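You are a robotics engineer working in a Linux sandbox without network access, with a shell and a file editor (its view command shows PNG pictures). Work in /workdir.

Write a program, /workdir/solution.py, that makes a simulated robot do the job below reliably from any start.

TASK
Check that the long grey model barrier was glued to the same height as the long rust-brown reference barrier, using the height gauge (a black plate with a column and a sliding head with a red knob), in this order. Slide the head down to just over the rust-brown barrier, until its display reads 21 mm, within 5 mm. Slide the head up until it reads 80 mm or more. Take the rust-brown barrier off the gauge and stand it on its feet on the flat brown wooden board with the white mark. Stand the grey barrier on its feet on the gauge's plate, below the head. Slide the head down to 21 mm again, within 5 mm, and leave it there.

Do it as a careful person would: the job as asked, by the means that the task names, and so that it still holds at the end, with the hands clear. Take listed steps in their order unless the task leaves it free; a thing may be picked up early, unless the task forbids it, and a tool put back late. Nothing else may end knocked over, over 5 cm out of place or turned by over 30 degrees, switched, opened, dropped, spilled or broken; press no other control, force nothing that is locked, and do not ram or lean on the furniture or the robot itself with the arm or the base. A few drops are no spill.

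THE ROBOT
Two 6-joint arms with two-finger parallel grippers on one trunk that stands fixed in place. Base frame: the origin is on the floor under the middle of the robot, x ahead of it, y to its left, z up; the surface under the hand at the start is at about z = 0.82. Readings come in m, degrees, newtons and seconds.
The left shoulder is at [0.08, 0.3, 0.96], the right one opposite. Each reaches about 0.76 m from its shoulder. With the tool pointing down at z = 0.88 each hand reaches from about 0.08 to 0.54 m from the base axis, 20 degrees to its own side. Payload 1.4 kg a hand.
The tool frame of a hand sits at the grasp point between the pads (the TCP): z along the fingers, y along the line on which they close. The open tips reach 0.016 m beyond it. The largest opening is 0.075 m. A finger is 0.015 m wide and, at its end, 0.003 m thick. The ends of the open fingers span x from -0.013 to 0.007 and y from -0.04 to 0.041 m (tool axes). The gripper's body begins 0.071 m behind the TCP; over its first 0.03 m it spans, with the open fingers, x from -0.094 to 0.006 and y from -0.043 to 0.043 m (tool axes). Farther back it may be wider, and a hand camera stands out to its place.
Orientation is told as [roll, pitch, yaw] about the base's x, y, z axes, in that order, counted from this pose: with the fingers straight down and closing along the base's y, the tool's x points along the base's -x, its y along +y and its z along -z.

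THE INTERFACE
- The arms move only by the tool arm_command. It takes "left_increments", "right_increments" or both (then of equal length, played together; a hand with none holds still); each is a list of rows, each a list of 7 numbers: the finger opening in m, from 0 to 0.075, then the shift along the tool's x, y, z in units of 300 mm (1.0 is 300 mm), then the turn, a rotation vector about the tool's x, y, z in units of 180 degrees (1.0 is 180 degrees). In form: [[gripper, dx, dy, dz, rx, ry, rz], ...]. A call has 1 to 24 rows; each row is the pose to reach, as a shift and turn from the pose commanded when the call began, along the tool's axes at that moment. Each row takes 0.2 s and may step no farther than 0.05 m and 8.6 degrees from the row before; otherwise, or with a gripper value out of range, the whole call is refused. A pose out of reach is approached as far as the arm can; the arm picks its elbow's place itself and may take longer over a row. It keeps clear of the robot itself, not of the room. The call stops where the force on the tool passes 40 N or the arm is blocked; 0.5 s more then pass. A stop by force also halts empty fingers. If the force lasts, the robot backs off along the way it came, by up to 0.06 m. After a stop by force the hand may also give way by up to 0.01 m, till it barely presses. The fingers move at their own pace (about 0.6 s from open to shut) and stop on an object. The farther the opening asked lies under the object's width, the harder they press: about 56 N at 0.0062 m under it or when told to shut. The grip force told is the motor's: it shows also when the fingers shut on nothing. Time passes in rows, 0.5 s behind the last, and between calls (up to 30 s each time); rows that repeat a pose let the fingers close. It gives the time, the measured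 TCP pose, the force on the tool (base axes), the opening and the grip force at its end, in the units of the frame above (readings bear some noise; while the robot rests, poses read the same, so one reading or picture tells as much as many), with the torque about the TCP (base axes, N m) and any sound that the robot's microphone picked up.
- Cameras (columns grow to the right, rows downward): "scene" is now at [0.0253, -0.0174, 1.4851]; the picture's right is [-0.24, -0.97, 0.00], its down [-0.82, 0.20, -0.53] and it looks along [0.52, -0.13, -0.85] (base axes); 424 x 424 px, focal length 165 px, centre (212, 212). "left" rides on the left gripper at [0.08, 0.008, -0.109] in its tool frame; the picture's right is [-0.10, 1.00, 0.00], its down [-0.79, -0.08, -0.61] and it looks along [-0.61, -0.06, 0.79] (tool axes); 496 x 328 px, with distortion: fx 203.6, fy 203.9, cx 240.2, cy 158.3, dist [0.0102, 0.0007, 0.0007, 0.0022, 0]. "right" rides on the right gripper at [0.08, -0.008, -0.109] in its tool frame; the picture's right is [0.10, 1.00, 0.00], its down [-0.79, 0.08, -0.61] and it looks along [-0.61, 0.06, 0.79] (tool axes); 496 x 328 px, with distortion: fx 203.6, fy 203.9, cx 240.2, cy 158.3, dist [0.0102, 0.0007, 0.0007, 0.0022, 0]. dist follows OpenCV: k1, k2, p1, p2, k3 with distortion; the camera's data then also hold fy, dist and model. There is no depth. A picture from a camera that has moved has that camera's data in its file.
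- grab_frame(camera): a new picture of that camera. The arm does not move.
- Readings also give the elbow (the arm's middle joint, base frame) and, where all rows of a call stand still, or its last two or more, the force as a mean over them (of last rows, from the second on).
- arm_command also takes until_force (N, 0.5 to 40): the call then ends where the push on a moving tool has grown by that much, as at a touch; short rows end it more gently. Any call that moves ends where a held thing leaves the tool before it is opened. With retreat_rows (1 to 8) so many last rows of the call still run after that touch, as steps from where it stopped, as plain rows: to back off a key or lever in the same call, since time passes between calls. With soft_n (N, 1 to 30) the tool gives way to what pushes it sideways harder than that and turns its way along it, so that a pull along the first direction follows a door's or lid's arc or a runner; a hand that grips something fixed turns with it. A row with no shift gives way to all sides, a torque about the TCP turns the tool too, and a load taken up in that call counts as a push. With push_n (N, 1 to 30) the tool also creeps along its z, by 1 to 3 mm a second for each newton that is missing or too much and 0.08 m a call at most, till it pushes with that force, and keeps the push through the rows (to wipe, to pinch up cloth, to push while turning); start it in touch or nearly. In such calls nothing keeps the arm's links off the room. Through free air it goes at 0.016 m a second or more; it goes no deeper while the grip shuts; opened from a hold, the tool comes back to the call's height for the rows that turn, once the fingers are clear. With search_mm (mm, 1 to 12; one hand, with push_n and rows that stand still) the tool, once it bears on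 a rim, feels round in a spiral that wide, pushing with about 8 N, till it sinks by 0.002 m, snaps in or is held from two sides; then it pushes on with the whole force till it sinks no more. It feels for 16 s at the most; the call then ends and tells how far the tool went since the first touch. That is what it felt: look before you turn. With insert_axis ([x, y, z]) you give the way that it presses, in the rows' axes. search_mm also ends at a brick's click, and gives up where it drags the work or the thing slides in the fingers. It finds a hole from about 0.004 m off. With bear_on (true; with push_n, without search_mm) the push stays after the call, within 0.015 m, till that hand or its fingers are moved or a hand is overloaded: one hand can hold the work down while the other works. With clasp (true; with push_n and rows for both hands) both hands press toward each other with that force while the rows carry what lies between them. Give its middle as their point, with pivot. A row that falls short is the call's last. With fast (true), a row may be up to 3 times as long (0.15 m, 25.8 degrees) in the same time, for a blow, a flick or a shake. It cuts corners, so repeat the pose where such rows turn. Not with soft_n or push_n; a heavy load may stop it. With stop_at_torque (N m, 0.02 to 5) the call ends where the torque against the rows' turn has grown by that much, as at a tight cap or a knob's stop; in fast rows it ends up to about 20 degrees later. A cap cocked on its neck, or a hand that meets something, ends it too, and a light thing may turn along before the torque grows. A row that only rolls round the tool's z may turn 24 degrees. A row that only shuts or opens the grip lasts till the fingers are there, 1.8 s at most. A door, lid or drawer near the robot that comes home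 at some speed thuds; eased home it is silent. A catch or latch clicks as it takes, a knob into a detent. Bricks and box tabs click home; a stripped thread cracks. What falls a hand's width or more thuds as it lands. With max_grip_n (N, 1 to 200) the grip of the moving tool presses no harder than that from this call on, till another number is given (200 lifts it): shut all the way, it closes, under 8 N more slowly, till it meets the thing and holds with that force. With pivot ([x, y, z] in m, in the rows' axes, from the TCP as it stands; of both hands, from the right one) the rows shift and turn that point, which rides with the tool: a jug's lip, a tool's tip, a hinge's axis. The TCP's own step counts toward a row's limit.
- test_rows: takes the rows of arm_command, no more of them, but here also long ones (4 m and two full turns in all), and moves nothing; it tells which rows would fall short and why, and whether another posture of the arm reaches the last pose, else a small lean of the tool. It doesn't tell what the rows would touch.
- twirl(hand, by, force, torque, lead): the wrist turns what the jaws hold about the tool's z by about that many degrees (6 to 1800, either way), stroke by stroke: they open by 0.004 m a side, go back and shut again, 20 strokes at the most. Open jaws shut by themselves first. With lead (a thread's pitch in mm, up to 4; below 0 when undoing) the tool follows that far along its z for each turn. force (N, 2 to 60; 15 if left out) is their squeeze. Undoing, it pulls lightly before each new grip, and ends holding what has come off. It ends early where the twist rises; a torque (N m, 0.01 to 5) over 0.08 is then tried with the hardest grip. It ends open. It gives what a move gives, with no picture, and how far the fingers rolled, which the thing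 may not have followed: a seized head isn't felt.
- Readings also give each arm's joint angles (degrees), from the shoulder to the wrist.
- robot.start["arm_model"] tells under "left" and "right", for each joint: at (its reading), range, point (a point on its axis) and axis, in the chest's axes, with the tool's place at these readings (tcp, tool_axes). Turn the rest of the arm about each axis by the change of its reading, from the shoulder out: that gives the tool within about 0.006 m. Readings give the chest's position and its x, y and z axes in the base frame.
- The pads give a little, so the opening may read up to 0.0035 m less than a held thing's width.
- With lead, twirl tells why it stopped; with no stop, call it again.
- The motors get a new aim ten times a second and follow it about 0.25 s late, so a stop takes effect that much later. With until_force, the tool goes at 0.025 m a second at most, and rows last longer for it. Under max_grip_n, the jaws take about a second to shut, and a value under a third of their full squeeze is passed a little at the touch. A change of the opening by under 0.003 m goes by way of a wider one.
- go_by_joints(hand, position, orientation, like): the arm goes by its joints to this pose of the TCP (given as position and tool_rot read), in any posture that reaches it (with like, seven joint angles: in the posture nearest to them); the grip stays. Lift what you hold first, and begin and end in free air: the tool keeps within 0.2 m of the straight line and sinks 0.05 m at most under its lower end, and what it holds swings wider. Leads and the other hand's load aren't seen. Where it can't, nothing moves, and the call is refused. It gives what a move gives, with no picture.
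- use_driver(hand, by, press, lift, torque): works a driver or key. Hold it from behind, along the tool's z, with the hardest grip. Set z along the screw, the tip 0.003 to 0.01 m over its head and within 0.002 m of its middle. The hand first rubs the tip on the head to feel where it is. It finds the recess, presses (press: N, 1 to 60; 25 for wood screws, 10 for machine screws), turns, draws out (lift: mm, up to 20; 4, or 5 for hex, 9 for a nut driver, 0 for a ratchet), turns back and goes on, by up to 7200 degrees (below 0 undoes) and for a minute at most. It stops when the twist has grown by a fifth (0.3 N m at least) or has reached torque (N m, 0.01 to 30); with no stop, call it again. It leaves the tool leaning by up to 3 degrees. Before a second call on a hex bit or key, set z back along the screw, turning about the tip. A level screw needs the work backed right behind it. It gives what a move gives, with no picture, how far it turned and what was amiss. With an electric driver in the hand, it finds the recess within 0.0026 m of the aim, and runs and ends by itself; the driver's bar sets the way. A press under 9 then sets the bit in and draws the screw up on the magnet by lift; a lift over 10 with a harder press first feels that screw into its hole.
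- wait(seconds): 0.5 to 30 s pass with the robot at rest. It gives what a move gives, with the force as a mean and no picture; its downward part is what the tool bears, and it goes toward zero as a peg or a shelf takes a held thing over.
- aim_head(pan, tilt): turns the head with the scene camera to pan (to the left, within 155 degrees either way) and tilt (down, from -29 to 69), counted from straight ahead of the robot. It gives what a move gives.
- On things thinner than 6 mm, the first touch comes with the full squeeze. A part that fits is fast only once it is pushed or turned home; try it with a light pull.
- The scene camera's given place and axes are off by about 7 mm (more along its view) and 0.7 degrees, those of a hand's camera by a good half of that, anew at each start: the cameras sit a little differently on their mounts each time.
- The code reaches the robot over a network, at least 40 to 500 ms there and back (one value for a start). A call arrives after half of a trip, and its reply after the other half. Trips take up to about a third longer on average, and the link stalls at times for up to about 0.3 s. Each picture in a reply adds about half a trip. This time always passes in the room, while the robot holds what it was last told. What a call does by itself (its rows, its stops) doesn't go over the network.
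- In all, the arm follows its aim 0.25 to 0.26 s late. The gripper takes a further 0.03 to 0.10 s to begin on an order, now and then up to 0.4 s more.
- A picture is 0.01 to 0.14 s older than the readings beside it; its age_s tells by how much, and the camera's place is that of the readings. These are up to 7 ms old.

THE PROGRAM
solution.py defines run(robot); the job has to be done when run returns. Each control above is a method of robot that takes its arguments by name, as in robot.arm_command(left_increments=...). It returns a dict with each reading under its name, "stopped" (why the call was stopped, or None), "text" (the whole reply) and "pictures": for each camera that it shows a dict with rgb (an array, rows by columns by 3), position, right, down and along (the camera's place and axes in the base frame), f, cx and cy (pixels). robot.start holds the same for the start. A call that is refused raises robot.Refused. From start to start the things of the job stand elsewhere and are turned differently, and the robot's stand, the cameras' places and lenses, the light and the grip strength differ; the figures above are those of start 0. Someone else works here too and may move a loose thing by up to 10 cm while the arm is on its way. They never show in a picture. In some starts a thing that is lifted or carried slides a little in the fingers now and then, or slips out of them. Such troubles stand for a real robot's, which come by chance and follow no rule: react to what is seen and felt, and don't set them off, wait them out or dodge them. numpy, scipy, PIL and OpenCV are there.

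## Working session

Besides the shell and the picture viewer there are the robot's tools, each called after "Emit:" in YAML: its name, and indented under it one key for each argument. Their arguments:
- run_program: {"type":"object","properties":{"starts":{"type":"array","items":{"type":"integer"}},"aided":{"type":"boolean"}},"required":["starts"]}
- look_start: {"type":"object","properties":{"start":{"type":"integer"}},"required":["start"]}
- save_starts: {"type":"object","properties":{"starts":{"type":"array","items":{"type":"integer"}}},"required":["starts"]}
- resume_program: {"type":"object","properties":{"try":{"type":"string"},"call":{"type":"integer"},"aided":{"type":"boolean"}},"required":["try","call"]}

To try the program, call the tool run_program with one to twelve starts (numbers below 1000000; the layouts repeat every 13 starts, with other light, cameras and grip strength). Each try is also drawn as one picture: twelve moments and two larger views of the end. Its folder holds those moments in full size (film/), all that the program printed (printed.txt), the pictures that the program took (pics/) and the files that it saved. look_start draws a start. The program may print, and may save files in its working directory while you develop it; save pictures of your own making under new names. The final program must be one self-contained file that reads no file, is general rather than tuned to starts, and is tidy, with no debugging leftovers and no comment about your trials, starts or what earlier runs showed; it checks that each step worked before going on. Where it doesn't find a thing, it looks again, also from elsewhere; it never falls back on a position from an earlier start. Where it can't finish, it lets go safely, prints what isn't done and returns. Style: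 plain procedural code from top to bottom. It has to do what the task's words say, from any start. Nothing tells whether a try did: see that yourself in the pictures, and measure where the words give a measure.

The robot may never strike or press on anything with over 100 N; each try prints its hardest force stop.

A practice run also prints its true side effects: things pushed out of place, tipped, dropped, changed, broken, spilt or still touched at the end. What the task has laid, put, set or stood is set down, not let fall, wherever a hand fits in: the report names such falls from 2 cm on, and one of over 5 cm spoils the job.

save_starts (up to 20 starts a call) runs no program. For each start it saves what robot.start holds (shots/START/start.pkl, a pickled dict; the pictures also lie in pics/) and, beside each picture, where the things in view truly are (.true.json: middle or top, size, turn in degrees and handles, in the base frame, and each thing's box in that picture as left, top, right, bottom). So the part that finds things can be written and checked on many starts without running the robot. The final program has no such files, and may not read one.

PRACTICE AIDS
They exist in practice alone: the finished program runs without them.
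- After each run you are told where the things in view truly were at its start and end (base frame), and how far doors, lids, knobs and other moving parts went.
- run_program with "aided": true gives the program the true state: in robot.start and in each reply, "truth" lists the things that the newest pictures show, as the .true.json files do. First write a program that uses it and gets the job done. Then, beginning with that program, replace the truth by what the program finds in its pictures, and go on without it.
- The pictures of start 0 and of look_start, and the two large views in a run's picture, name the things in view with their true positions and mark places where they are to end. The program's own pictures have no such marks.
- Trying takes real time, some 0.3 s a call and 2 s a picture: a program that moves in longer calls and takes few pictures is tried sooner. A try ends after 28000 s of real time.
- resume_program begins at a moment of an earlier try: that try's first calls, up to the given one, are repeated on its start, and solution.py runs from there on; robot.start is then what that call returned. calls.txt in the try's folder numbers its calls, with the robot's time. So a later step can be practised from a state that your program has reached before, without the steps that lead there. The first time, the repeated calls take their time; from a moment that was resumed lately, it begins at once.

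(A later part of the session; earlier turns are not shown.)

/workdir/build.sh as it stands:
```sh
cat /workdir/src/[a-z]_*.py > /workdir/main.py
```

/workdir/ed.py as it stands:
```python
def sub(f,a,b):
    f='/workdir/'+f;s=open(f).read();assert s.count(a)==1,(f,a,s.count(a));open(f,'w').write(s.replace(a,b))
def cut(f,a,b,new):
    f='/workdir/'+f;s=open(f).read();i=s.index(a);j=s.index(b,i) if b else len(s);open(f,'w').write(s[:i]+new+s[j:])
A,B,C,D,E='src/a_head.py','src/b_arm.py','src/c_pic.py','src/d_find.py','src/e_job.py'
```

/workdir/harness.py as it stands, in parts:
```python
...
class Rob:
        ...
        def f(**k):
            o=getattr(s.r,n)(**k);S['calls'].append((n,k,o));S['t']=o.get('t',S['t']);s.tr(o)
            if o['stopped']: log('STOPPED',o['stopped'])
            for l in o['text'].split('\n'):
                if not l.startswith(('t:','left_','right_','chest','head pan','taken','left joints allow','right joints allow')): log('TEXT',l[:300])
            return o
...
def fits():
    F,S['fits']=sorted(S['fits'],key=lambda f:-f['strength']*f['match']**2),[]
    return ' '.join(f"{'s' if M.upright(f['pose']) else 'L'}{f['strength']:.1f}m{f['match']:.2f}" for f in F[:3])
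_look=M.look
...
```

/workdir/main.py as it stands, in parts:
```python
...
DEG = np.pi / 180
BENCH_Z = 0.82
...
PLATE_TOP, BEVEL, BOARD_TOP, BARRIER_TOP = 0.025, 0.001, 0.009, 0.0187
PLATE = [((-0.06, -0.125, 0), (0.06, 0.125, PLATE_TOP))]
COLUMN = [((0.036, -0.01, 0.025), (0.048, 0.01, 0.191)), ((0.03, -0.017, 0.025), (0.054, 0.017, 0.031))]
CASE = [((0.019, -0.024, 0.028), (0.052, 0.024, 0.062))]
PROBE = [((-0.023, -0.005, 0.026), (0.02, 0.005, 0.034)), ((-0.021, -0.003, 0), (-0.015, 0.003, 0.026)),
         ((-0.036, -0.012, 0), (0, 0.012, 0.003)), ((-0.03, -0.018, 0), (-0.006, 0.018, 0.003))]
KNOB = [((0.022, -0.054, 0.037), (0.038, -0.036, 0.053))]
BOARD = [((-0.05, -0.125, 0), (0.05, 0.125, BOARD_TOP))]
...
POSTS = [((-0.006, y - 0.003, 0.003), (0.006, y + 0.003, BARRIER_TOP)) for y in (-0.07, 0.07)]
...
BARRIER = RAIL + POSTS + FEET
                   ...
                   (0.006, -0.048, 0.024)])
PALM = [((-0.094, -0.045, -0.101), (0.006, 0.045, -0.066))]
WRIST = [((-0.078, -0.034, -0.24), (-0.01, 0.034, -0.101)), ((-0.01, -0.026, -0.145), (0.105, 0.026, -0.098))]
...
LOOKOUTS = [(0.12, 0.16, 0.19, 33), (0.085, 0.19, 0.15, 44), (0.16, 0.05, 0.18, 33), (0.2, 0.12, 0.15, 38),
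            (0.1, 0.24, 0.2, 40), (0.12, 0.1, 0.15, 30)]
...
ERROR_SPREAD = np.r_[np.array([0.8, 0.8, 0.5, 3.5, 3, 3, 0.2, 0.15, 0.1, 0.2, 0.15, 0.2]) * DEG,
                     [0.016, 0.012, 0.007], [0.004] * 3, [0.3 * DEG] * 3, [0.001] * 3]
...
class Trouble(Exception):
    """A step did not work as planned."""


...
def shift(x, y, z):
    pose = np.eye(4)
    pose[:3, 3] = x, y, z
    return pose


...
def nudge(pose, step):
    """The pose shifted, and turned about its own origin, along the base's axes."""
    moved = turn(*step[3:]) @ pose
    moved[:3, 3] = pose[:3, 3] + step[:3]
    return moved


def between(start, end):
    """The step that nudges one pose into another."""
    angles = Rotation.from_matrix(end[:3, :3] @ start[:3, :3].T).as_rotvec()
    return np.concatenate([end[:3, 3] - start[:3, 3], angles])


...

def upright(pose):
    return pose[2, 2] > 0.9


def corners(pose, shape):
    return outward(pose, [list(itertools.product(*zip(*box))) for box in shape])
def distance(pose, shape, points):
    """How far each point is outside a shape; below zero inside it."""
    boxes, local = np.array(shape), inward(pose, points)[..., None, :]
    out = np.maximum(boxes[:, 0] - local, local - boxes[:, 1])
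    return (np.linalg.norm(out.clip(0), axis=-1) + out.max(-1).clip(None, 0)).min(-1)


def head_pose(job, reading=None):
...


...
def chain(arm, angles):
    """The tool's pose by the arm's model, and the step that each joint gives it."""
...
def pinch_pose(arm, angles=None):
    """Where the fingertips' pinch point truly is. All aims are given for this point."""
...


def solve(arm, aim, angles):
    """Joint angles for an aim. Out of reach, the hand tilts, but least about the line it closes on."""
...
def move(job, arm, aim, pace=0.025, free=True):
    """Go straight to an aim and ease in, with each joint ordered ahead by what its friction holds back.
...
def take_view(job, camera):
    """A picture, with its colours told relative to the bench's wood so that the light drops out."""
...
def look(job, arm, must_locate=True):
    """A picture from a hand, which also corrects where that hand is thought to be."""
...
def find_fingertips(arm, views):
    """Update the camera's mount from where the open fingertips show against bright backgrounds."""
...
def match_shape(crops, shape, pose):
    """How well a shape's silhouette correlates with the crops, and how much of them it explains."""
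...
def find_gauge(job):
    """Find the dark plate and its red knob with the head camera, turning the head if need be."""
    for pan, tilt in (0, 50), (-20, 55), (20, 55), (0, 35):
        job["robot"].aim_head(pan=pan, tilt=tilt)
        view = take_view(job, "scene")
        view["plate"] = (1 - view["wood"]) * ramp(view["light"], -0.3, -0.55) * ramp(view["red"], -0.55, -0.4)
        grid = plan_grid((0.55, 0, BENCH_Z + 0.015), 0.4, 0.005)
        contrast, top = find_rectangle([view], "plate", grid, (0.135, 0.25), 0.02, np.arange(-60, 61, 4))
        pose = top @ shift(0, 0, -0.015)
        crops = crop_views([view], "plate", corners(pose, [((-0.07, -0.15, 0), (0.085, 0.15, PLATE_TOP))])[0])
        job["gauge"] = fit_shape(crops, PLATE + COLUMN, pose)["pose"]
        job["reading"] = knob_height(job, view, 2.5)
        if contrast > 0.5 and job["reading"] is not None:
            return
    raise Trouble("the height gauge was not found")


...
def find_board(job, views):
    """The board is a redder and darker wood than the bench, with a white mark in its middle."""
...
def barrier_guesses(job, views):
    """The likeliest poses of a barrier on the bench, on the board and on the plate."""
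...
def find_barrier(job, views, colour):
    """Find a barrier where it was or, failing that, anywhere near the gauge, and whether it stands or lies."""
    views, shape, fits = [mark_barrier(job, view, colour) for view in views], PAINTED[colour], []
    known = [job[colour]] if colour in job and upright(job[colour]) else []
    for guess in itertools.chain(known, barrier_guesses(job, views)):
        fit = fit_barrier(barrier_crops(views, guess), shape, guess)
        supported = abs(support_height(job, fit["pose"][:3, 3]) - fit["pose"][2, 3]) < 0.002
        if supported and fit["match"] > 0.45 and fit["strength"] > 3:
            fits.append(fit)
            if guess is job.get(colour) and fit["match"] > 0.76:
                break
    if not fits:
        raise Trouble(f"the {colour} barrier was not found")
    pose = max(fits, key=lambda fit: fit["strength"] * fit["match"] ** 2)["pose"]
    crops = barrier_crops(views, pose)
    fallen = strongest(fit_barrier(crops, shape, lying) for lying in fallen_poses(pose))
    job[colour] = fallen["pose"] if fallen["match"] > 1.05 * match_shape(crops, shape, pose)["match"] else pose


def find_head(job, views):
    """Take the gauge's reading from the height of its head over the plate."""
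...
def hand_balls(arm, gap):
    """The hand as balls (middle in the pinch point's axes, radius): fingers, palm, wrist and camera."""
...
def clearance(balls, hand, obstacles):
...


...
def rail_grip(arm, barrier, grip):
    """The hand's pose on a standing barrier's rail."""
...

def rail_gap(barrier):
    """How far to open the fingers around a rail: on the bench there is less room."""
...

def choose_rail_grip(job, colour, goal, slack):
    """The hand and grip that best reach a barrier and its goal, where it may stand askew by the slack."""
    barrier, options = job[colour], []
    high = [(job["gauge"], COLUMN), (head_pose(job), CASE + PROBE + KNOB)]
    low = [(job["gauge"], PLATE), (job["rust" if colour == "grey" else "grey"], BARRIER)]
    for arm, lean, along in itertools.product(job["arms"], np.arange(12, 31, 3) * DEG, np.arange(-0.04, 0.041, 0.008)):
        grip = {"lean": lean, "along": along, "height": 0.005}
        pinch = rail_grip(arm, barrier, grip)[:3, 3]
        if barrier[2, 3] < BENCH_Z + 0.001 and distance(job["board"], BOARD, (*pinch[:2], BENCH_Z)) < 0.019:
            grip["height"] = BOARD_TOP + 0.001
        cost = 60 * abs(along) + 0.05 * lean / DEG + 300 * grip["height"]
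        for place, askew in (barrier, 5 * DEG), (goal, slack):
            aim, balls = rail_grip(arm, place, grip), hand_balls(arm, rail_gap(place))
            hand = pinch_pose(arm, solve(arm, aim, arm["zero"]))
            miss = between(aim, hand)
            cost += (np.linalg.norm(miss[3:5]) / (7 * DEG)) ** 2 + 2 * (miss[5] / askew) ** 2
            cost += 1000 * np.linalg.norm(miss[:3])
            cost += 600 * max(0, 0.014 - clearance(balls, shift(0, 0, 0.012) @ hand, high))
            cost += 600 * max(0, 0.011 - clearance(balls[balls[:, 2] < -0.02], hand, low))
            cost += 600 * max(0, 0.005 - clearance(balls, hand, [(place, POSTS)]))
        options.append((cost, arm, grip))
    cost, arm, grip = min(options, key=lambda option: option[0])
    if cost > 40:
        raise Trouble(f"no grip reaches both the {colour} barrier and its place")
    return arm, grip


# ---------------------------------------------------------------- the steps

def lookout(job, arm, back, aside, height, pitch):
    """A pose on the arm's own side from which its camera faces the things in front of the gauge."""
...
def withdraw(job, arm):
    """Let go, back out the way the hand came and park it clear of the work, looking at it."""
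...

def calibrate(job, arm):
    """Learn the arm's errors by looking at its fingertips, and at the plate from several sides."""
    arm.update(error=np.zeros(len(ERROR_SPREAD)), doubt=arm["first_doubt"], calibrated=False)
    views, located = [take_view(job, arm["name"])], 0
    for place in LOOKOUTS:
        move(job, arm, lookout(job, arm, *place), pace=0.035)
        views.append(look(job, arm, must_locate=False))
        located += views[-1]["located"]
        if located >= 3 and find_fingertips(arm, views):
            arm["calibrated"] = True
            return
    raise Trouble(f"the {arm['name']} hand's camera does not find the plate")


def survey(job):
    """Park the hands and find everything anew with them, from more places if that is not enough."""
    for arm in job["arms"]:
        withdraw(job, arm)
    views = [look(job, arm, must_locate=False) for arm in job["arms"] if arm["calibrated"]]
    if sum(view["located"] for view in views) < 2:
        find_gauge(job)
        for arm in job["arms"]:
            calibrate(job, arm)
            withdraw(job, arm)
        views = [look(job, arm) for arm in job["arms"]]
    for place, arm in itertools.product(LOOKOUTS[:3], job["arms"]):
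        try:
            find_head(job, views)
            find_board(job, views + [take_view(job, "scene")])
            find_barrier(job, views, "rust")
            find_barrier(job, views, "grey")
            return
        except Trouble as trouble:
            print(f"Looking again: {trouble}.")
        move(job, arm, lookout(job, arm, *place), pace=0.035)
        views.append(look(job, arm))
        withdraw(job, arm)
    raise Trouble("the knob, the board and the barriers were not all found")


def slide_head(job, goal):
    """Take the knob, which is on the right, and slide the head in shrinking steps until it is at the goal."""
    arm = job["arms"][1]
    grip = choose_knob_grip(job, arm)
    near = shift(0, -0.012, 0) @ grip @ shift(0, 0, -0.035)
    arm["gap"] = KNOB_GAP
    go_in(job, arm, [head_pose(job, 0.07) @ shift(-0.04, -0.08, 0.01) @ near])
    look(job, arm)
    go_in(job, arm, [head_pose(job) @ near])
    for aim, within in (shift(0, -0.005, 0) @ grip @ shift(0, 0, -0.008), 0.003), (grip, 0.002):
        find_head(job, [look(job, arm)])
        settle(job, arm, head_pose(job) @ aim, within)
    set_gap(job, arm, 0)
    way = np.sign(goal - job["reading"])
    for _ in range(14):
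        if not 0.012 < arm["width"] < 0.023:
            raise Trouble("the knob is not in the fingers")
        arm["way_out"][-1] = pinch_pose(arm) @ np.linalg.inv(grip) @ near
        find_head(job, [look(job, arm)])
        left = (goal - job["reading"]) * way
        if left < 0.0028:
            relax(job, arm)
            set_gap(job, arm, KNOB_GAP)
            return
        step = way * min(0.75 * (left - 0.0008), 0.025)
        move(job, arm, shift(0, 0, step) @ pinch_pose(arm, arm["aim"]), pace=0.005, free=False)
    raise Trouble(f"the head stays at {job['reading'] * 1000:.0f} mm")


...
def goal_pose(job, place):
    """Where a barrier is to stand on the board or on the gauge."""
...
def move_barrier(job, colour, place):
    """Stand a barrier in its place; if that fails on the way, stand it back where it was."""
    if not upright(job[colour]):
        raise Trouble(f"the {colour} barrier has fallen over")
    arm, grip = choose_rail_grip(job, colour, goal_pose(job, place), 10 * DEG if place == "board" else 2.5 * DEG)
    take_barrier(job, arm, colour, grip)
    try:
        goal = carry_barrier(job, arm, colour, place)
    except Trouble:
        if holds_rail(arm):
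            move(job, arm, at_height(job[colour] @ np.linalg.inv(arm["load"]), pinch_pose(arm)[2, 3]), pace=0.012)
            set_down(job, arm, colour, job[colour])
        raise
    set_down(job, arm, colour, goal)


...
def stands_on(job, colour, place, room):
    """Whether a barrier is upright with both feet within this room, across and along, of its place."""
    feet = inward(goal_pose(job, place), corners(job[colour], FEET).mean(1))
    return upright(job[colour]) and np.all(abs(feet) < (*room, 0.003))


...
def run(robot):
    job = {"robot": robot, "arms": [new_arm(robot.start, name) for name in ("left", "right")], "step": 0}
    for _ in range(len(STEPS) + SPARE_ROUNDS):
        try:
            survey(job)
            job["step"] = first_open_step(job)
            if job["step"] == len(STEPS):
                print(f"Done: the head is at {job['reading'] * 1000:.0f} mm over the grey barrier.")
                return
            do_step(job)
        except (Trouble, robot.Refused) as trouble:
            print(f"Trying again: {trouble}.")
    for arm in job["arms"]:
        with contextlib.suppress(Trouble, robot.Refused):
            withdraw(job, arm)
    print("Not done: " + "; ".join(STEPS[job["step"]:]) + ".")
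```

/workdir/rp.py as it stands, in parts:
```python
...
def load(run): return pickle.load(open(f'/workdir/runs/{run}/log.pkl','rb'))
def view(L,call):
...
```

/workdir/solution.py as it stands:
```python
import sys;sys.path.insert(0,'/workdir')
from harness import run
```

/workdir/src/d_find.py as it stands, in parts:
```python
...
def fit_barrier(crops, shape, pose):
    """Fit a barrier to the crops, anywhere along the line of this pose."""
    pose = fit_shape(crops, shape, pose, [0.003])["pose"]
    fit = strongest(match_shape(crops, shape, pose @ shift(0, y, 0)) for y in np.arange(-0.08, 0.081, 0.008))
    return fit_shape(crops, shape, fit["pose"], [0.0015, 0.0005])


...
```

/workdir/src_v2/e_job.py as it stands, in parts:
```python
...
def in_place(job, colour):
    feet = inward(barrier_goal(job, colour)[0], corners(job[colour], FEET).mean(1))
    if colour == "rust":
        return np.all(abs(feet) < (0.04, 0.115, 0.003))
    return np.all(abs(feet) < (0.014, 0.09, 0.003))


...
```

View /workdir/v/along.png

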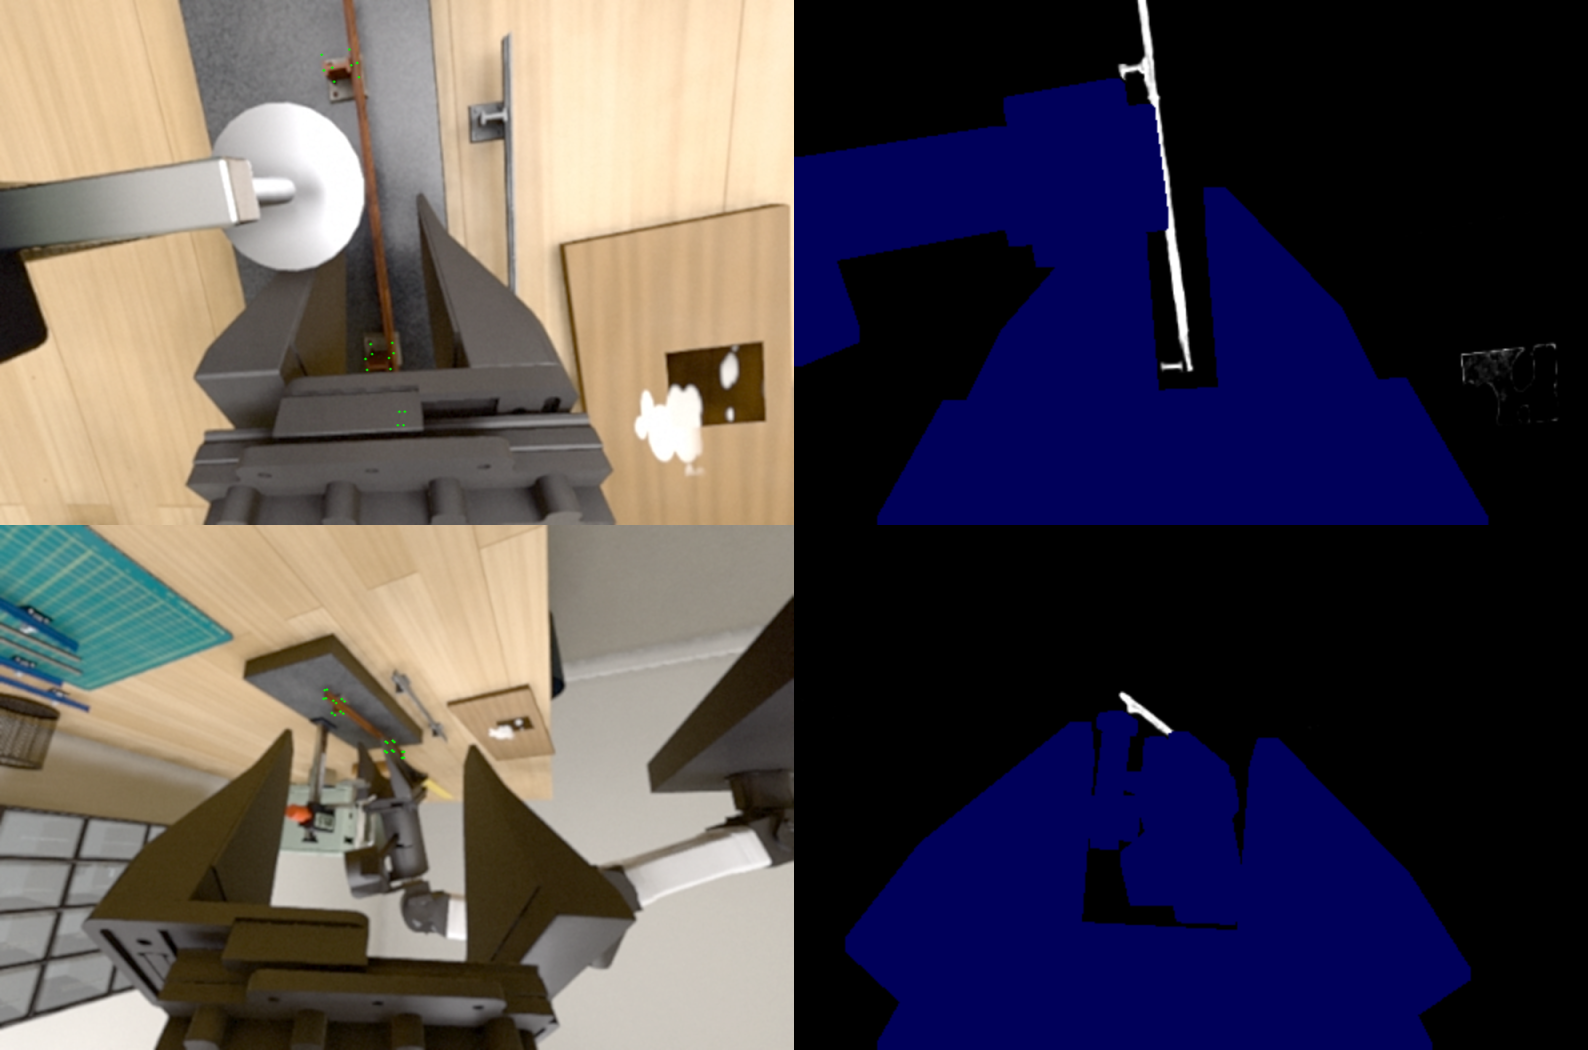

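```bash
cd /workdir && python - <<'E'
from ed import *
sub(A,'(0.006, 0.045, -0.066))]','(0.006, 0.045, -0.06))]')
sub(D,'np.arange(-0.08, 0.081, 0.008)','np.arange(-0.1, 0.101, 0.004)')
cut(E,'def choose_rail_grip(','# ---------------------------------------------------------------- the steps','''def grip_cost(job, arm, grip, barrier, slack, neighbour):
    """How badly a grip suits a barrier in this pose: by what the arm falls short, and by how near it comes to things."""
    aim = rail_grip(arm, barrier, grip)
    hand = pinch_pose(arm, solve(arm, aim, arm["zero"]))
    miss, balls = between(aim, hand), hand_balls(arm, rail_gap(barrier))
    high = [(job["gauge"], COLUMN), (head_pose(job), CASE + PROBE + KNOB)]
    low = [(job["gauge"], PLATE), (neighbour, BARRIER)]
    crowding = [0.014 - clearance(balls, shift(0, 0, 0.012) @ hand, high),
                0.011 - clearance(balls[balls[:, 2] < -0.02], hand, low),
                0.008 - clearance(hand_balls(arm, 0.003), hand, [(barrier, POSTS)])]
    cost = 1000 * np.linalg.norm(miss[:3]) + (np.linalg.norm(miss[3:5]) / (7 * DEG)) ** 2 + 2 * (miss[5] / slack) ** 2
    return cost + np.sum((np.clip(crowding, 0, None) / 0.002) ** 2)


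def choose_rail_grip(job, colour, goal, slack):
    """The hand and grip that best suit a barrier and its goal, where it may stand askew by the slack."""
    barrier, neighbour, options = job[colour], job["rust" if colour == "grey" else "grey"], []
    for arm, lean, along in itertools.product(job["arms"], np.arange(12, 31, 3) * DEG, np.arange(-0.04, 0.041, 0.004)):
        grip = {"lean": lean, "along": along, "height": 0.005}
        pinch = rail_grip(arm, barrier, grip)[:3, 3]
        if barrier[2, 3] < BENCH_Z + 0.001 and distance(job["board"], BOARD, (*pinch[:2], BENCH_Z)) < 0.019:
            grip["height"] = BOARD_TOP + 0.001
        cost = grip_cost(job, arm, grip, barrier, 5 * DEG, neighbour) + grip_cost(job, arm, grip, goal, slack, neighbour)
        options.append((cost + 60 * abs(along) + 0.05 * lean / DEG + 300 * grip["height"], arm, grip))
    cost, arm, grip = min(options, key=lambda option: option[0])
    if cost > 50:
        raise Trouble(f"no grip reaches both the {colour} barrier and its place")
    return arm, grip


''')
E
sh build.sh; cat > t_grip.py <<'E'
from rp import *
import re,glob,os,time
H.S['f']=open('/dev/null','w')
def info(job,arm,g,col,place):
    out=[]
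    for b in job[col],M.goal_pose(job,place):
        aim=M.rail_grip(arm,b,g);hand=M.pinch_pose(arm,M.solve(arm,aim,arm['zero']));miss=M.between(aim,hand);balls=M.hand_balls(arm,M.rail_gap(b))
        out+=[*np.degrees(miss[4:]),1000*M.clearance(balls,M.shift(0,0,.012)@hand,[(job["gauge"],M.COLUMN),(M.head_pose(job),M.CASE+M.PROBE+M.KNOB)]),1000*M.clearance(balls[balls[:,2]<-.02],hand,[(job['gauge'],M.PLATE)]),1000*M.clearance(M.hand_balls(arm,.003),hand,[(b,M.POSTS)])]
    n=job['rust' if col=='grey' else 'grey']
    cost=M.grip_cost(job,arm,g,job[col],np.radians(5),n)+M.grip_cost(job,arm,g,M.goal_pose(job,place),np.radians(10 if place=='board' else 2.5),n)
    return f"{arm['name'][0]} {cost:.1f} lean {np.degrees(g['lean']):.0f} along {g['along']*1000:.0f} h{g['height']*1000:.0f} {np.int32(np.round(out))}"
def jobs(run):
    L=load(run);txt=open('runs/'+run+'/dev.txt').read()
    cs=[int(c) for c in re.findall(r'\[(\d+) \d+s\] choose_rail',txt)]
    for c,col,place in zip((cs[0],cs[-1]),('rust','grey'),('board','gauge')):
        vs=[v for v in L['views'] if v['call']<=c][-2:];job=dict([v for v in L['views'] if v['call']>c][0]['job']);job['arms']=[v['arm'] for v in vs]
        yield job,col,place
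if __name__=='__main__':
  for run in sys.argv[1:]:
    for job,col,place in jobs(run):
        t=time.process_time();arm,g=M.choose_rail_grip(job,col,M.goal_pose(job,place),np.radians(10 if place=='board' else 2.5))
        print(int(run.split('start')[1])%13,col,info(job,arm,g,col,place),round(time.process_time()-t,1))
E
python t_grip.py 012_start26 $(ls runs | grep 013_)
```

```text
0 rust l 5.0 lean 24 along 16 h5 [-15  -1  31  12   9   0   0 127  75   8] 2.1
0 grey r 3.3 lean 21 along -20 h5 [ 0  0 16 11  8 -5 -3 16 18  9] 2.1
1 rust l 0.6 lean 21 along -0 h5 [ 0  0 17 21 15  0 -5 80 59 15] 2.1
1 grey l 0.0 lean 12 along 32 h5 [ 0  0 71 11  8  0  0 17 26  8] 2.1
2 rust l 1.1 lean 24 along -0 h5 [-1  0 18 19 11  0 -7 66 47 11] 2.0
2 grey l 0.6 lean 12 along 28 h5 [ 0  0 70 11 10 -5  1 13 24 10] 2.0
3 rust l 0.0 lean 21 along -0 h5 [  0   0  15  21  15   0   0 136  97  15] 2.1
3 grey l 0.3 lean 12 along 28 h5 [ 0  0 69 10 10  0  0 14 26 10] 2.0
4 rust l 0.1 lean 21 along -0 h5 [ -1   0  15  21  15   0  -2 105  65  15] 2.1
4 grey l 0.2 lean 18 along 24 h10 [ 0  0 69 11 13 -2  0 14 27 13] 2.0
5 rust l 3.4 lean 24 along 16 h5 [-4 -5 30 17  8  0 -8 94 46  8] 2.2
5 grey r 0.4 lean 24 along -28 h10 [ 0  0 20 11  7  0  0 13 24  7] 2.0
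6 rust l 0.3 lean 24 along -0 h5 [ -3  -1  18  18  11   0   0 200 115  11] 2.1
6 grey r 2.0 lean 21 along -24 h5 [ 0  0 16 10  7  0  0 11 21  7] 2.1
7 rust l 8.0 lean 27 along 4 h5 [  0   0  26  17   8   2 -20 113  77   8] 2.2
7 grey l 0.3 lean 15 along 28 h5 [ 0  0 72 11  8 -3  0 16 23  8] 2.3
8 rust l 0.9 lean 27 along 4 h5 [ -3  -1  26  16   8   0  -6 124  82   8] 2.1
8 grey r 2.2 lean 21 along -24 h5 [ 0  0 16 11  7  0  0 11 21  7] 2.1
9 rust l 0.4 lean 24 along -0 h5 [  0   0  20  19  11   0  -4 129  92  11] 2.1
9 grey r 1.4 lean 18 along -24 h5 [ 0  3 15 10  9 -2 -1 13 22  9] 2.1
10 rust l 1.2 lean 24 along -0 h5 [  0   0  20  19  11   1  -8 100  75  11] 2.1
10 grey l 0.0 lean 12 along 28 h5 [ 0  0 69 11 10  0  0 14 26 10] 2.2
11 rust l 0.3 lean 27 along -0 h5 [-2  1 21 16  8  0 -1 76 53  8] 2.1
11 grey l 6.0 lean 12 along 28 h5 [ 0  0 65  7 10 -8  1 14 22 10] 2.2
12 rust l 0.1 lean 21 along -0 h5 [ 0  0 15 21 15  0 -2 86 64 15] 2.2
12 grey l 0.0 lean 21 along 20 h10 [ 0  0 70 11 13  0  0 14 26 13] 2.1
```

```bash
cd /workdir && cat > t_grip2.py <<'E'
from t_grip import *
for run in sys.argv[1:]:
    (j1,_,_),(job,col,place)=jobs(run);g0=job['grey']
    for dx,dy,a in (0,.1,0),(0,-.1,0),(-.03,.09,15),(-.03,-.09,-15),(-.03,.05,-20),(-.03,0,20):
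        job['grey']=M.nudge(g0,np.array([dx,dy,0,0,0,np.radians(a)]))
        try: arm,g=M.choose_rail_grip(job,col,M.goal_pose(job,place),np.radians(2.5));print(run,col,dx,dy,a,info(job,arm,g,col,place))
        except M.Trouble as e: print(run,dx,dy,a,e)
    b0=j1['board']
    for dx,dy in (0,.1),(0,-.1),(-.05,0):
        j1['board']=M.nudge(b0,np.array([dx,dy,0,0,0,0]))
        try: arm,g=M.choose_rail_grip(j1,'rust',M.goal_pose(j1,'board'),np.radians(10));print(run,'board',dx,dy,info(j1,arm,g,'rust','board'))
        except M.Trouble as e: print(run,dx,dy,e)
E
(python t_grip2.py 012_start26 013_start46 > /tmp/b1.txt & python t_grip2.py 013_start51 013_start44 > /tmp/b2.txt; wait); cat /tmp/b[12].txt | sed 's/  */ /g; s/0.._start//'
```

```text
26 grey 0 0.1 0 l 8.5 lean 21 along 24 h5 [ 0 0 130 47 7 -19 -2 15 12 8]
26 grey 0 -0.1 0 r 3.3 lean 21 along -20 h5 [ 0 0 75 11 8 -5 -3 16 18 9]
26 grey -0.03 0.09 15 r 3.5 lean 24 along -16 h10 [ 0 0 26 11 12 -5 -3 14 22 13]
26 grey -0.03 -0.09 -15 r 5.9 lean 24 along -16 h5 [ 0 6 97 47 8 -5 -3 15 17 9]
26 grey -0.03 0.05 -20 l 6.3 lean 27 along 24 h10 [ 0 0 120 28 8 -17 -1 19 14 8]
26 grey -0.03 0 20 r 3.4 lean 21 along -20 h5 [ 0 0 24 11 8 -5 -3 16 18 9]
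26 board 0 0.1 l 5.0 lean 24 along 16 h5 [-15 -1 31 12 9 0 0 191 108 8]
26 board 0 -0.1 l 5.3 lean 24 along 16 h5 [-15 -1 31 12 9 0 -4 92 65 8]
26 board -0.05 0 l 5.0 lean 24 along 16 h5 [-15 -1 31 12 9 0 0 173 123 8]
46 grey 0 0.1 0 l 0.0 lean 24 along 16 h5 [ 0 0 131 41 8 0 0 14 19 8]
46 grey 0 -0.1 0 r 0.3 lean 30 along -16 h10 [ 0 0 86 10 8 0 0 13 20 8]
46 grey -0.03 0.09 15 l 0.5 lean 24 along 16 h5 [ 0 -2 137 56 8 0 0 14 19 8]
46 grey -0.03 -0.09 -15 l 0.1 lean 21 along 20 h10 [ 0 0 26 16 13 -1 0 14 25 13]
46 grey -0.03 0.05 -20 l 0.0 lean 24 along 16 h5 [ 0 0 114 27 8 0 0 14 19 8]
46 grey -0.03 0 20 r 0.7 lean 12 along -28 h10 [ 0 0 25 23 14 -4 0 13 29 14]
46 board 0 0.1 l 1.4 lean 24 along -0 h5 [ 0 0 19 19 11 1 -8 167 103 11]
46 board 0 -0.1 l 17.6 lean 27 along 8 h5 [ 0 0 29 17 8 2 -29 82 62 8]
46 board -0.05 0 l 10.8 lean 27 along 8 h5 [ 0 0 29 17 8 3 -23 158 122 8]
51 grey 0 0.1 0 l 0.0 lean 24 along 16 h5 [ 0 0 131 41 8 0 0 15 19 8]
51 grey 0 -0.1 0 l 0.8 lean 15 along 28 h5 [ 0 -1 13 10 8 0 0 17 25 8]
51 grey -0.03 0.09 15 l 0.0 lean 24 along 16 h5 [ 0 0 135 56 8 0 0 15 19 8]
51 grey -0.03 -0.09 -15 l 0.0 lean 21 along 20 h10 [ 0 0 26 16 13 0 0 14 26 13]
51 grey -0.03 0.05 -20 l 0.0 lean 24 along 16 h5 [ 0 0 114 27 8 0 0 15 19 8]
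51 grey -0.03 0 20 r 0.3 lean 24 along -28 h10 [ 0 0 23 11 7 0 0 14 24 7]
51 board 0 0.1 l 0.0 lean 21 along -0 h5 [ 0 0 15 21 15 0 0 112 70 15]
51 board 0 -0.1 l 2.6 lean 24 along -0 h5 [ 0 0 18 19 11 0 -11 80 48 12]
51 board -0.05 0 l 0.8 lean 24 along -0 h5 [ 0 0 18 19 11 1 -6 129 105 11]
44 grey 0 0.1 0 l 8.3 lean 27 along 24 h10 [ 0 0 146 51 8 -5 -5 20 20 8]
44 grey 0 -0.1 0 r 0.1 lean 27 along -24 h10 [ 0 0 89 12 8 0 0 14 22 8]
44 grey -0.03 0.09 15 r 0.4 lean 24 along -28 h10 [ 0 0 22 11 7 0 0 13 24 7]
44 grey -0.03 -0.09 -15 r 0.9 lean 27 along -24 h10 [ 0 3 106 53 8 0 0 14 22 8]
44 grey -0.03 0.05 -20 l 8.3 lean 27 along 24 h10 [ 0 0 119 29 8 -5 -5 20 20 8]
44 grey -0.03 0 20 r 0.4 lean 24 along -28 h10 [ 0 0 24 11 7 0 0 13 24 7]
44 board 0 0.1 l 2.3 lean 27 along 8 h5 [ -4 -5 25 16 8 0 0 164 75 8]
44 board 0 -0.1 l 8.4 lean 24 along 16 h5 [ -4 -5 30 17 8 1 -18 52 31 7]
44 board -0.05 0 l 4.8 lean 24 along 16 h5 [ -4 -5 30 17 8 1 -12 137 87 9]
```

```bash
cd /workdir && python - <<'E'
from ed import *
sub(A,'''def upright(pose):
    return pose[2, 2] > 0.9


''','')
sub(A,'''    """A step did not work as planned."""
''','''    """A step did not work as planned, and may be tried again."""


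class DeadEnd(Exception):
    """The job cannot be finished."""
''')
sub(D,'''anywhere near the gauge, and whether it stands or lies."""''','''anywhere near the gauge, and check that it is on its feet."""''')
sub(D,'''    known = [job[colour]] if colour in job and upright(job[colour]) else []
    for guess in itertools.chain(known, barrier_guesses(job, views)):''','''    for guess in itertools.chain([job[colour]] if colour in job else [], barrier_guesses(job, views)):''')
sub(D,'''    job[colour] = fallen["pose"] if fallen["match"] > 1.05 * match_shape(crops, shape, pose)["match"] else pose
''','''    if fallen["match"] > 1.05 * match_shape(crops, shape, pose)["match"]:
        raise Trouble(f"the {colour} barrier seems to have fallen over")
    job[colour] = pose
''')
sub(D,'''    raise Trouble("the height gauge was not found")''','''    del job["gauge"]
    raise Trouble("the height gauge was not found")''')
cut(E,'def calibrate(','def slide_head(','''def calibrate(job, arm):
    """Learn the arm's errors by looking at its fingertips, and at the plate from several sides."""
    arm["error"], arm["doubt"] = np.zeros(len(ERROR_SPREAD)), arm["first_doubt"]
    views, located = [take_view(job, arm["name"])], 0
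    for place in LOOKOUTS:
        move(job, arm, lookout(job, arm, *place), pace=0.035)
        views.append(look(job, arm, must_locate=False))
        located += views[-1]["located"]
        if located >= 3 and find_fingertips(arm, views):
            arm["calibrated"] = True
            return
    raise Trouble(f"the {arm['name']} hand's camera does not find the plate")


def park_hands(job):
    """Park both hands and give their pictures. If they have lost the gauge, find it and calibrate them."""
    for arm in job["arms"]:
        withdraw(job, arm)
    views = [look(job, arm, must_locate=False) for arm in job["arms"] if arm["calibrated"]]
    if sum(view["located"] for view in views) == 2:
        return views
    for arm in job["arms"]:
        arm["calibrated"] = False
    find_gauge(job)
    for arm in job["arms"]:
        calibrate(job, arm)
        withdraw(job, arm)
    return [look(job, arm) for arm in job["arms"]]


def survey(job):
    """Find everything anew with the parked hands, and from other places if that is not enough."""
    views = park_hands(job)
    for place, arm in itertools.product(LOOKOUTS, job["arms"]):
        try:
            find_head(job, views)
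            find_board(job, views + [take_view(job, "scene")])
            find_barrier(job, views, "rust")
            find_barrier(job, views, "grey")
            return
        except Trouble as trouble:
            print(f"Looking again: {trouble}.")
        move(job, arm, lookout(job, arm, *place), pace=0.035)
        views = views[-2:] + [look(job, arm)]
        withdraw(job, arm)
    raise DeadEnd("the knob, the board and both barriers on their feet are not to be seen from anywhere")


''')
sub(E,'''    if not upright(job[colour]):
        raise Trouble(f"the {colour} barrier has fallen over")
''','')
sub(E,'''    """Whether a barrier is upright with both feet within this room, across and along, of its place."""''','''    """Whether both of a barrier's feet are within this room, across and along, of its place."""''')
sub(E,'return upright(job[colour]) and np.all','return np.all')
sub(E,'''            print(f"Trying again: {trouble}.")
''','''            print(f"Trying again: {trouble}.")
        except DeadEnd as reason:
            print(f"Giving up: {reason}.")
            break
''')
sub(E,'''        cost = grip_cost(job, arm, grip, barrier, 5 * DEG, neighbour) + grip_cost(job, arm, grip, goal, slack, neighbour)
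        options.append((cost + 60 * abs(along) + 0.05 * lean / DEG + 300 * grip["height"], arm, grip))
''','''        cost = 60 * abs(along) + 0.05 * lean / DEG + 300 * grip["height"]
        cost += grip_cost(job, arm, grip, barrier, 5 * DEG, neighbour)
        cost += grip_cost(job, arm, grip, goal, slack, neighbour)
        options.append((cost, arm, grip))
''')
sub(E,'''    """How badly a grip suits a barrier in this pose: by what the arm falls short, and by how near it comes to things."""''','''    """How badly a grip suits a barrier in this pose: how far the arm falls short, and how near it comes to things."""''')
s=open('harness.py').read().replace("M.upright(f['pose'])","f['pose'][2,2]>.9");open('harness.py','w').write(s)
E
sh build.sh; awk 'length>120{print FILENAME": "FNR": "length}' main.py; grep -n upright main.py; python -c "import main"
```

```text
(no output)
```

```bash
cd /workdir && cp main.py solution.py && cp -r src src_v4
```

```text
(no output)
```

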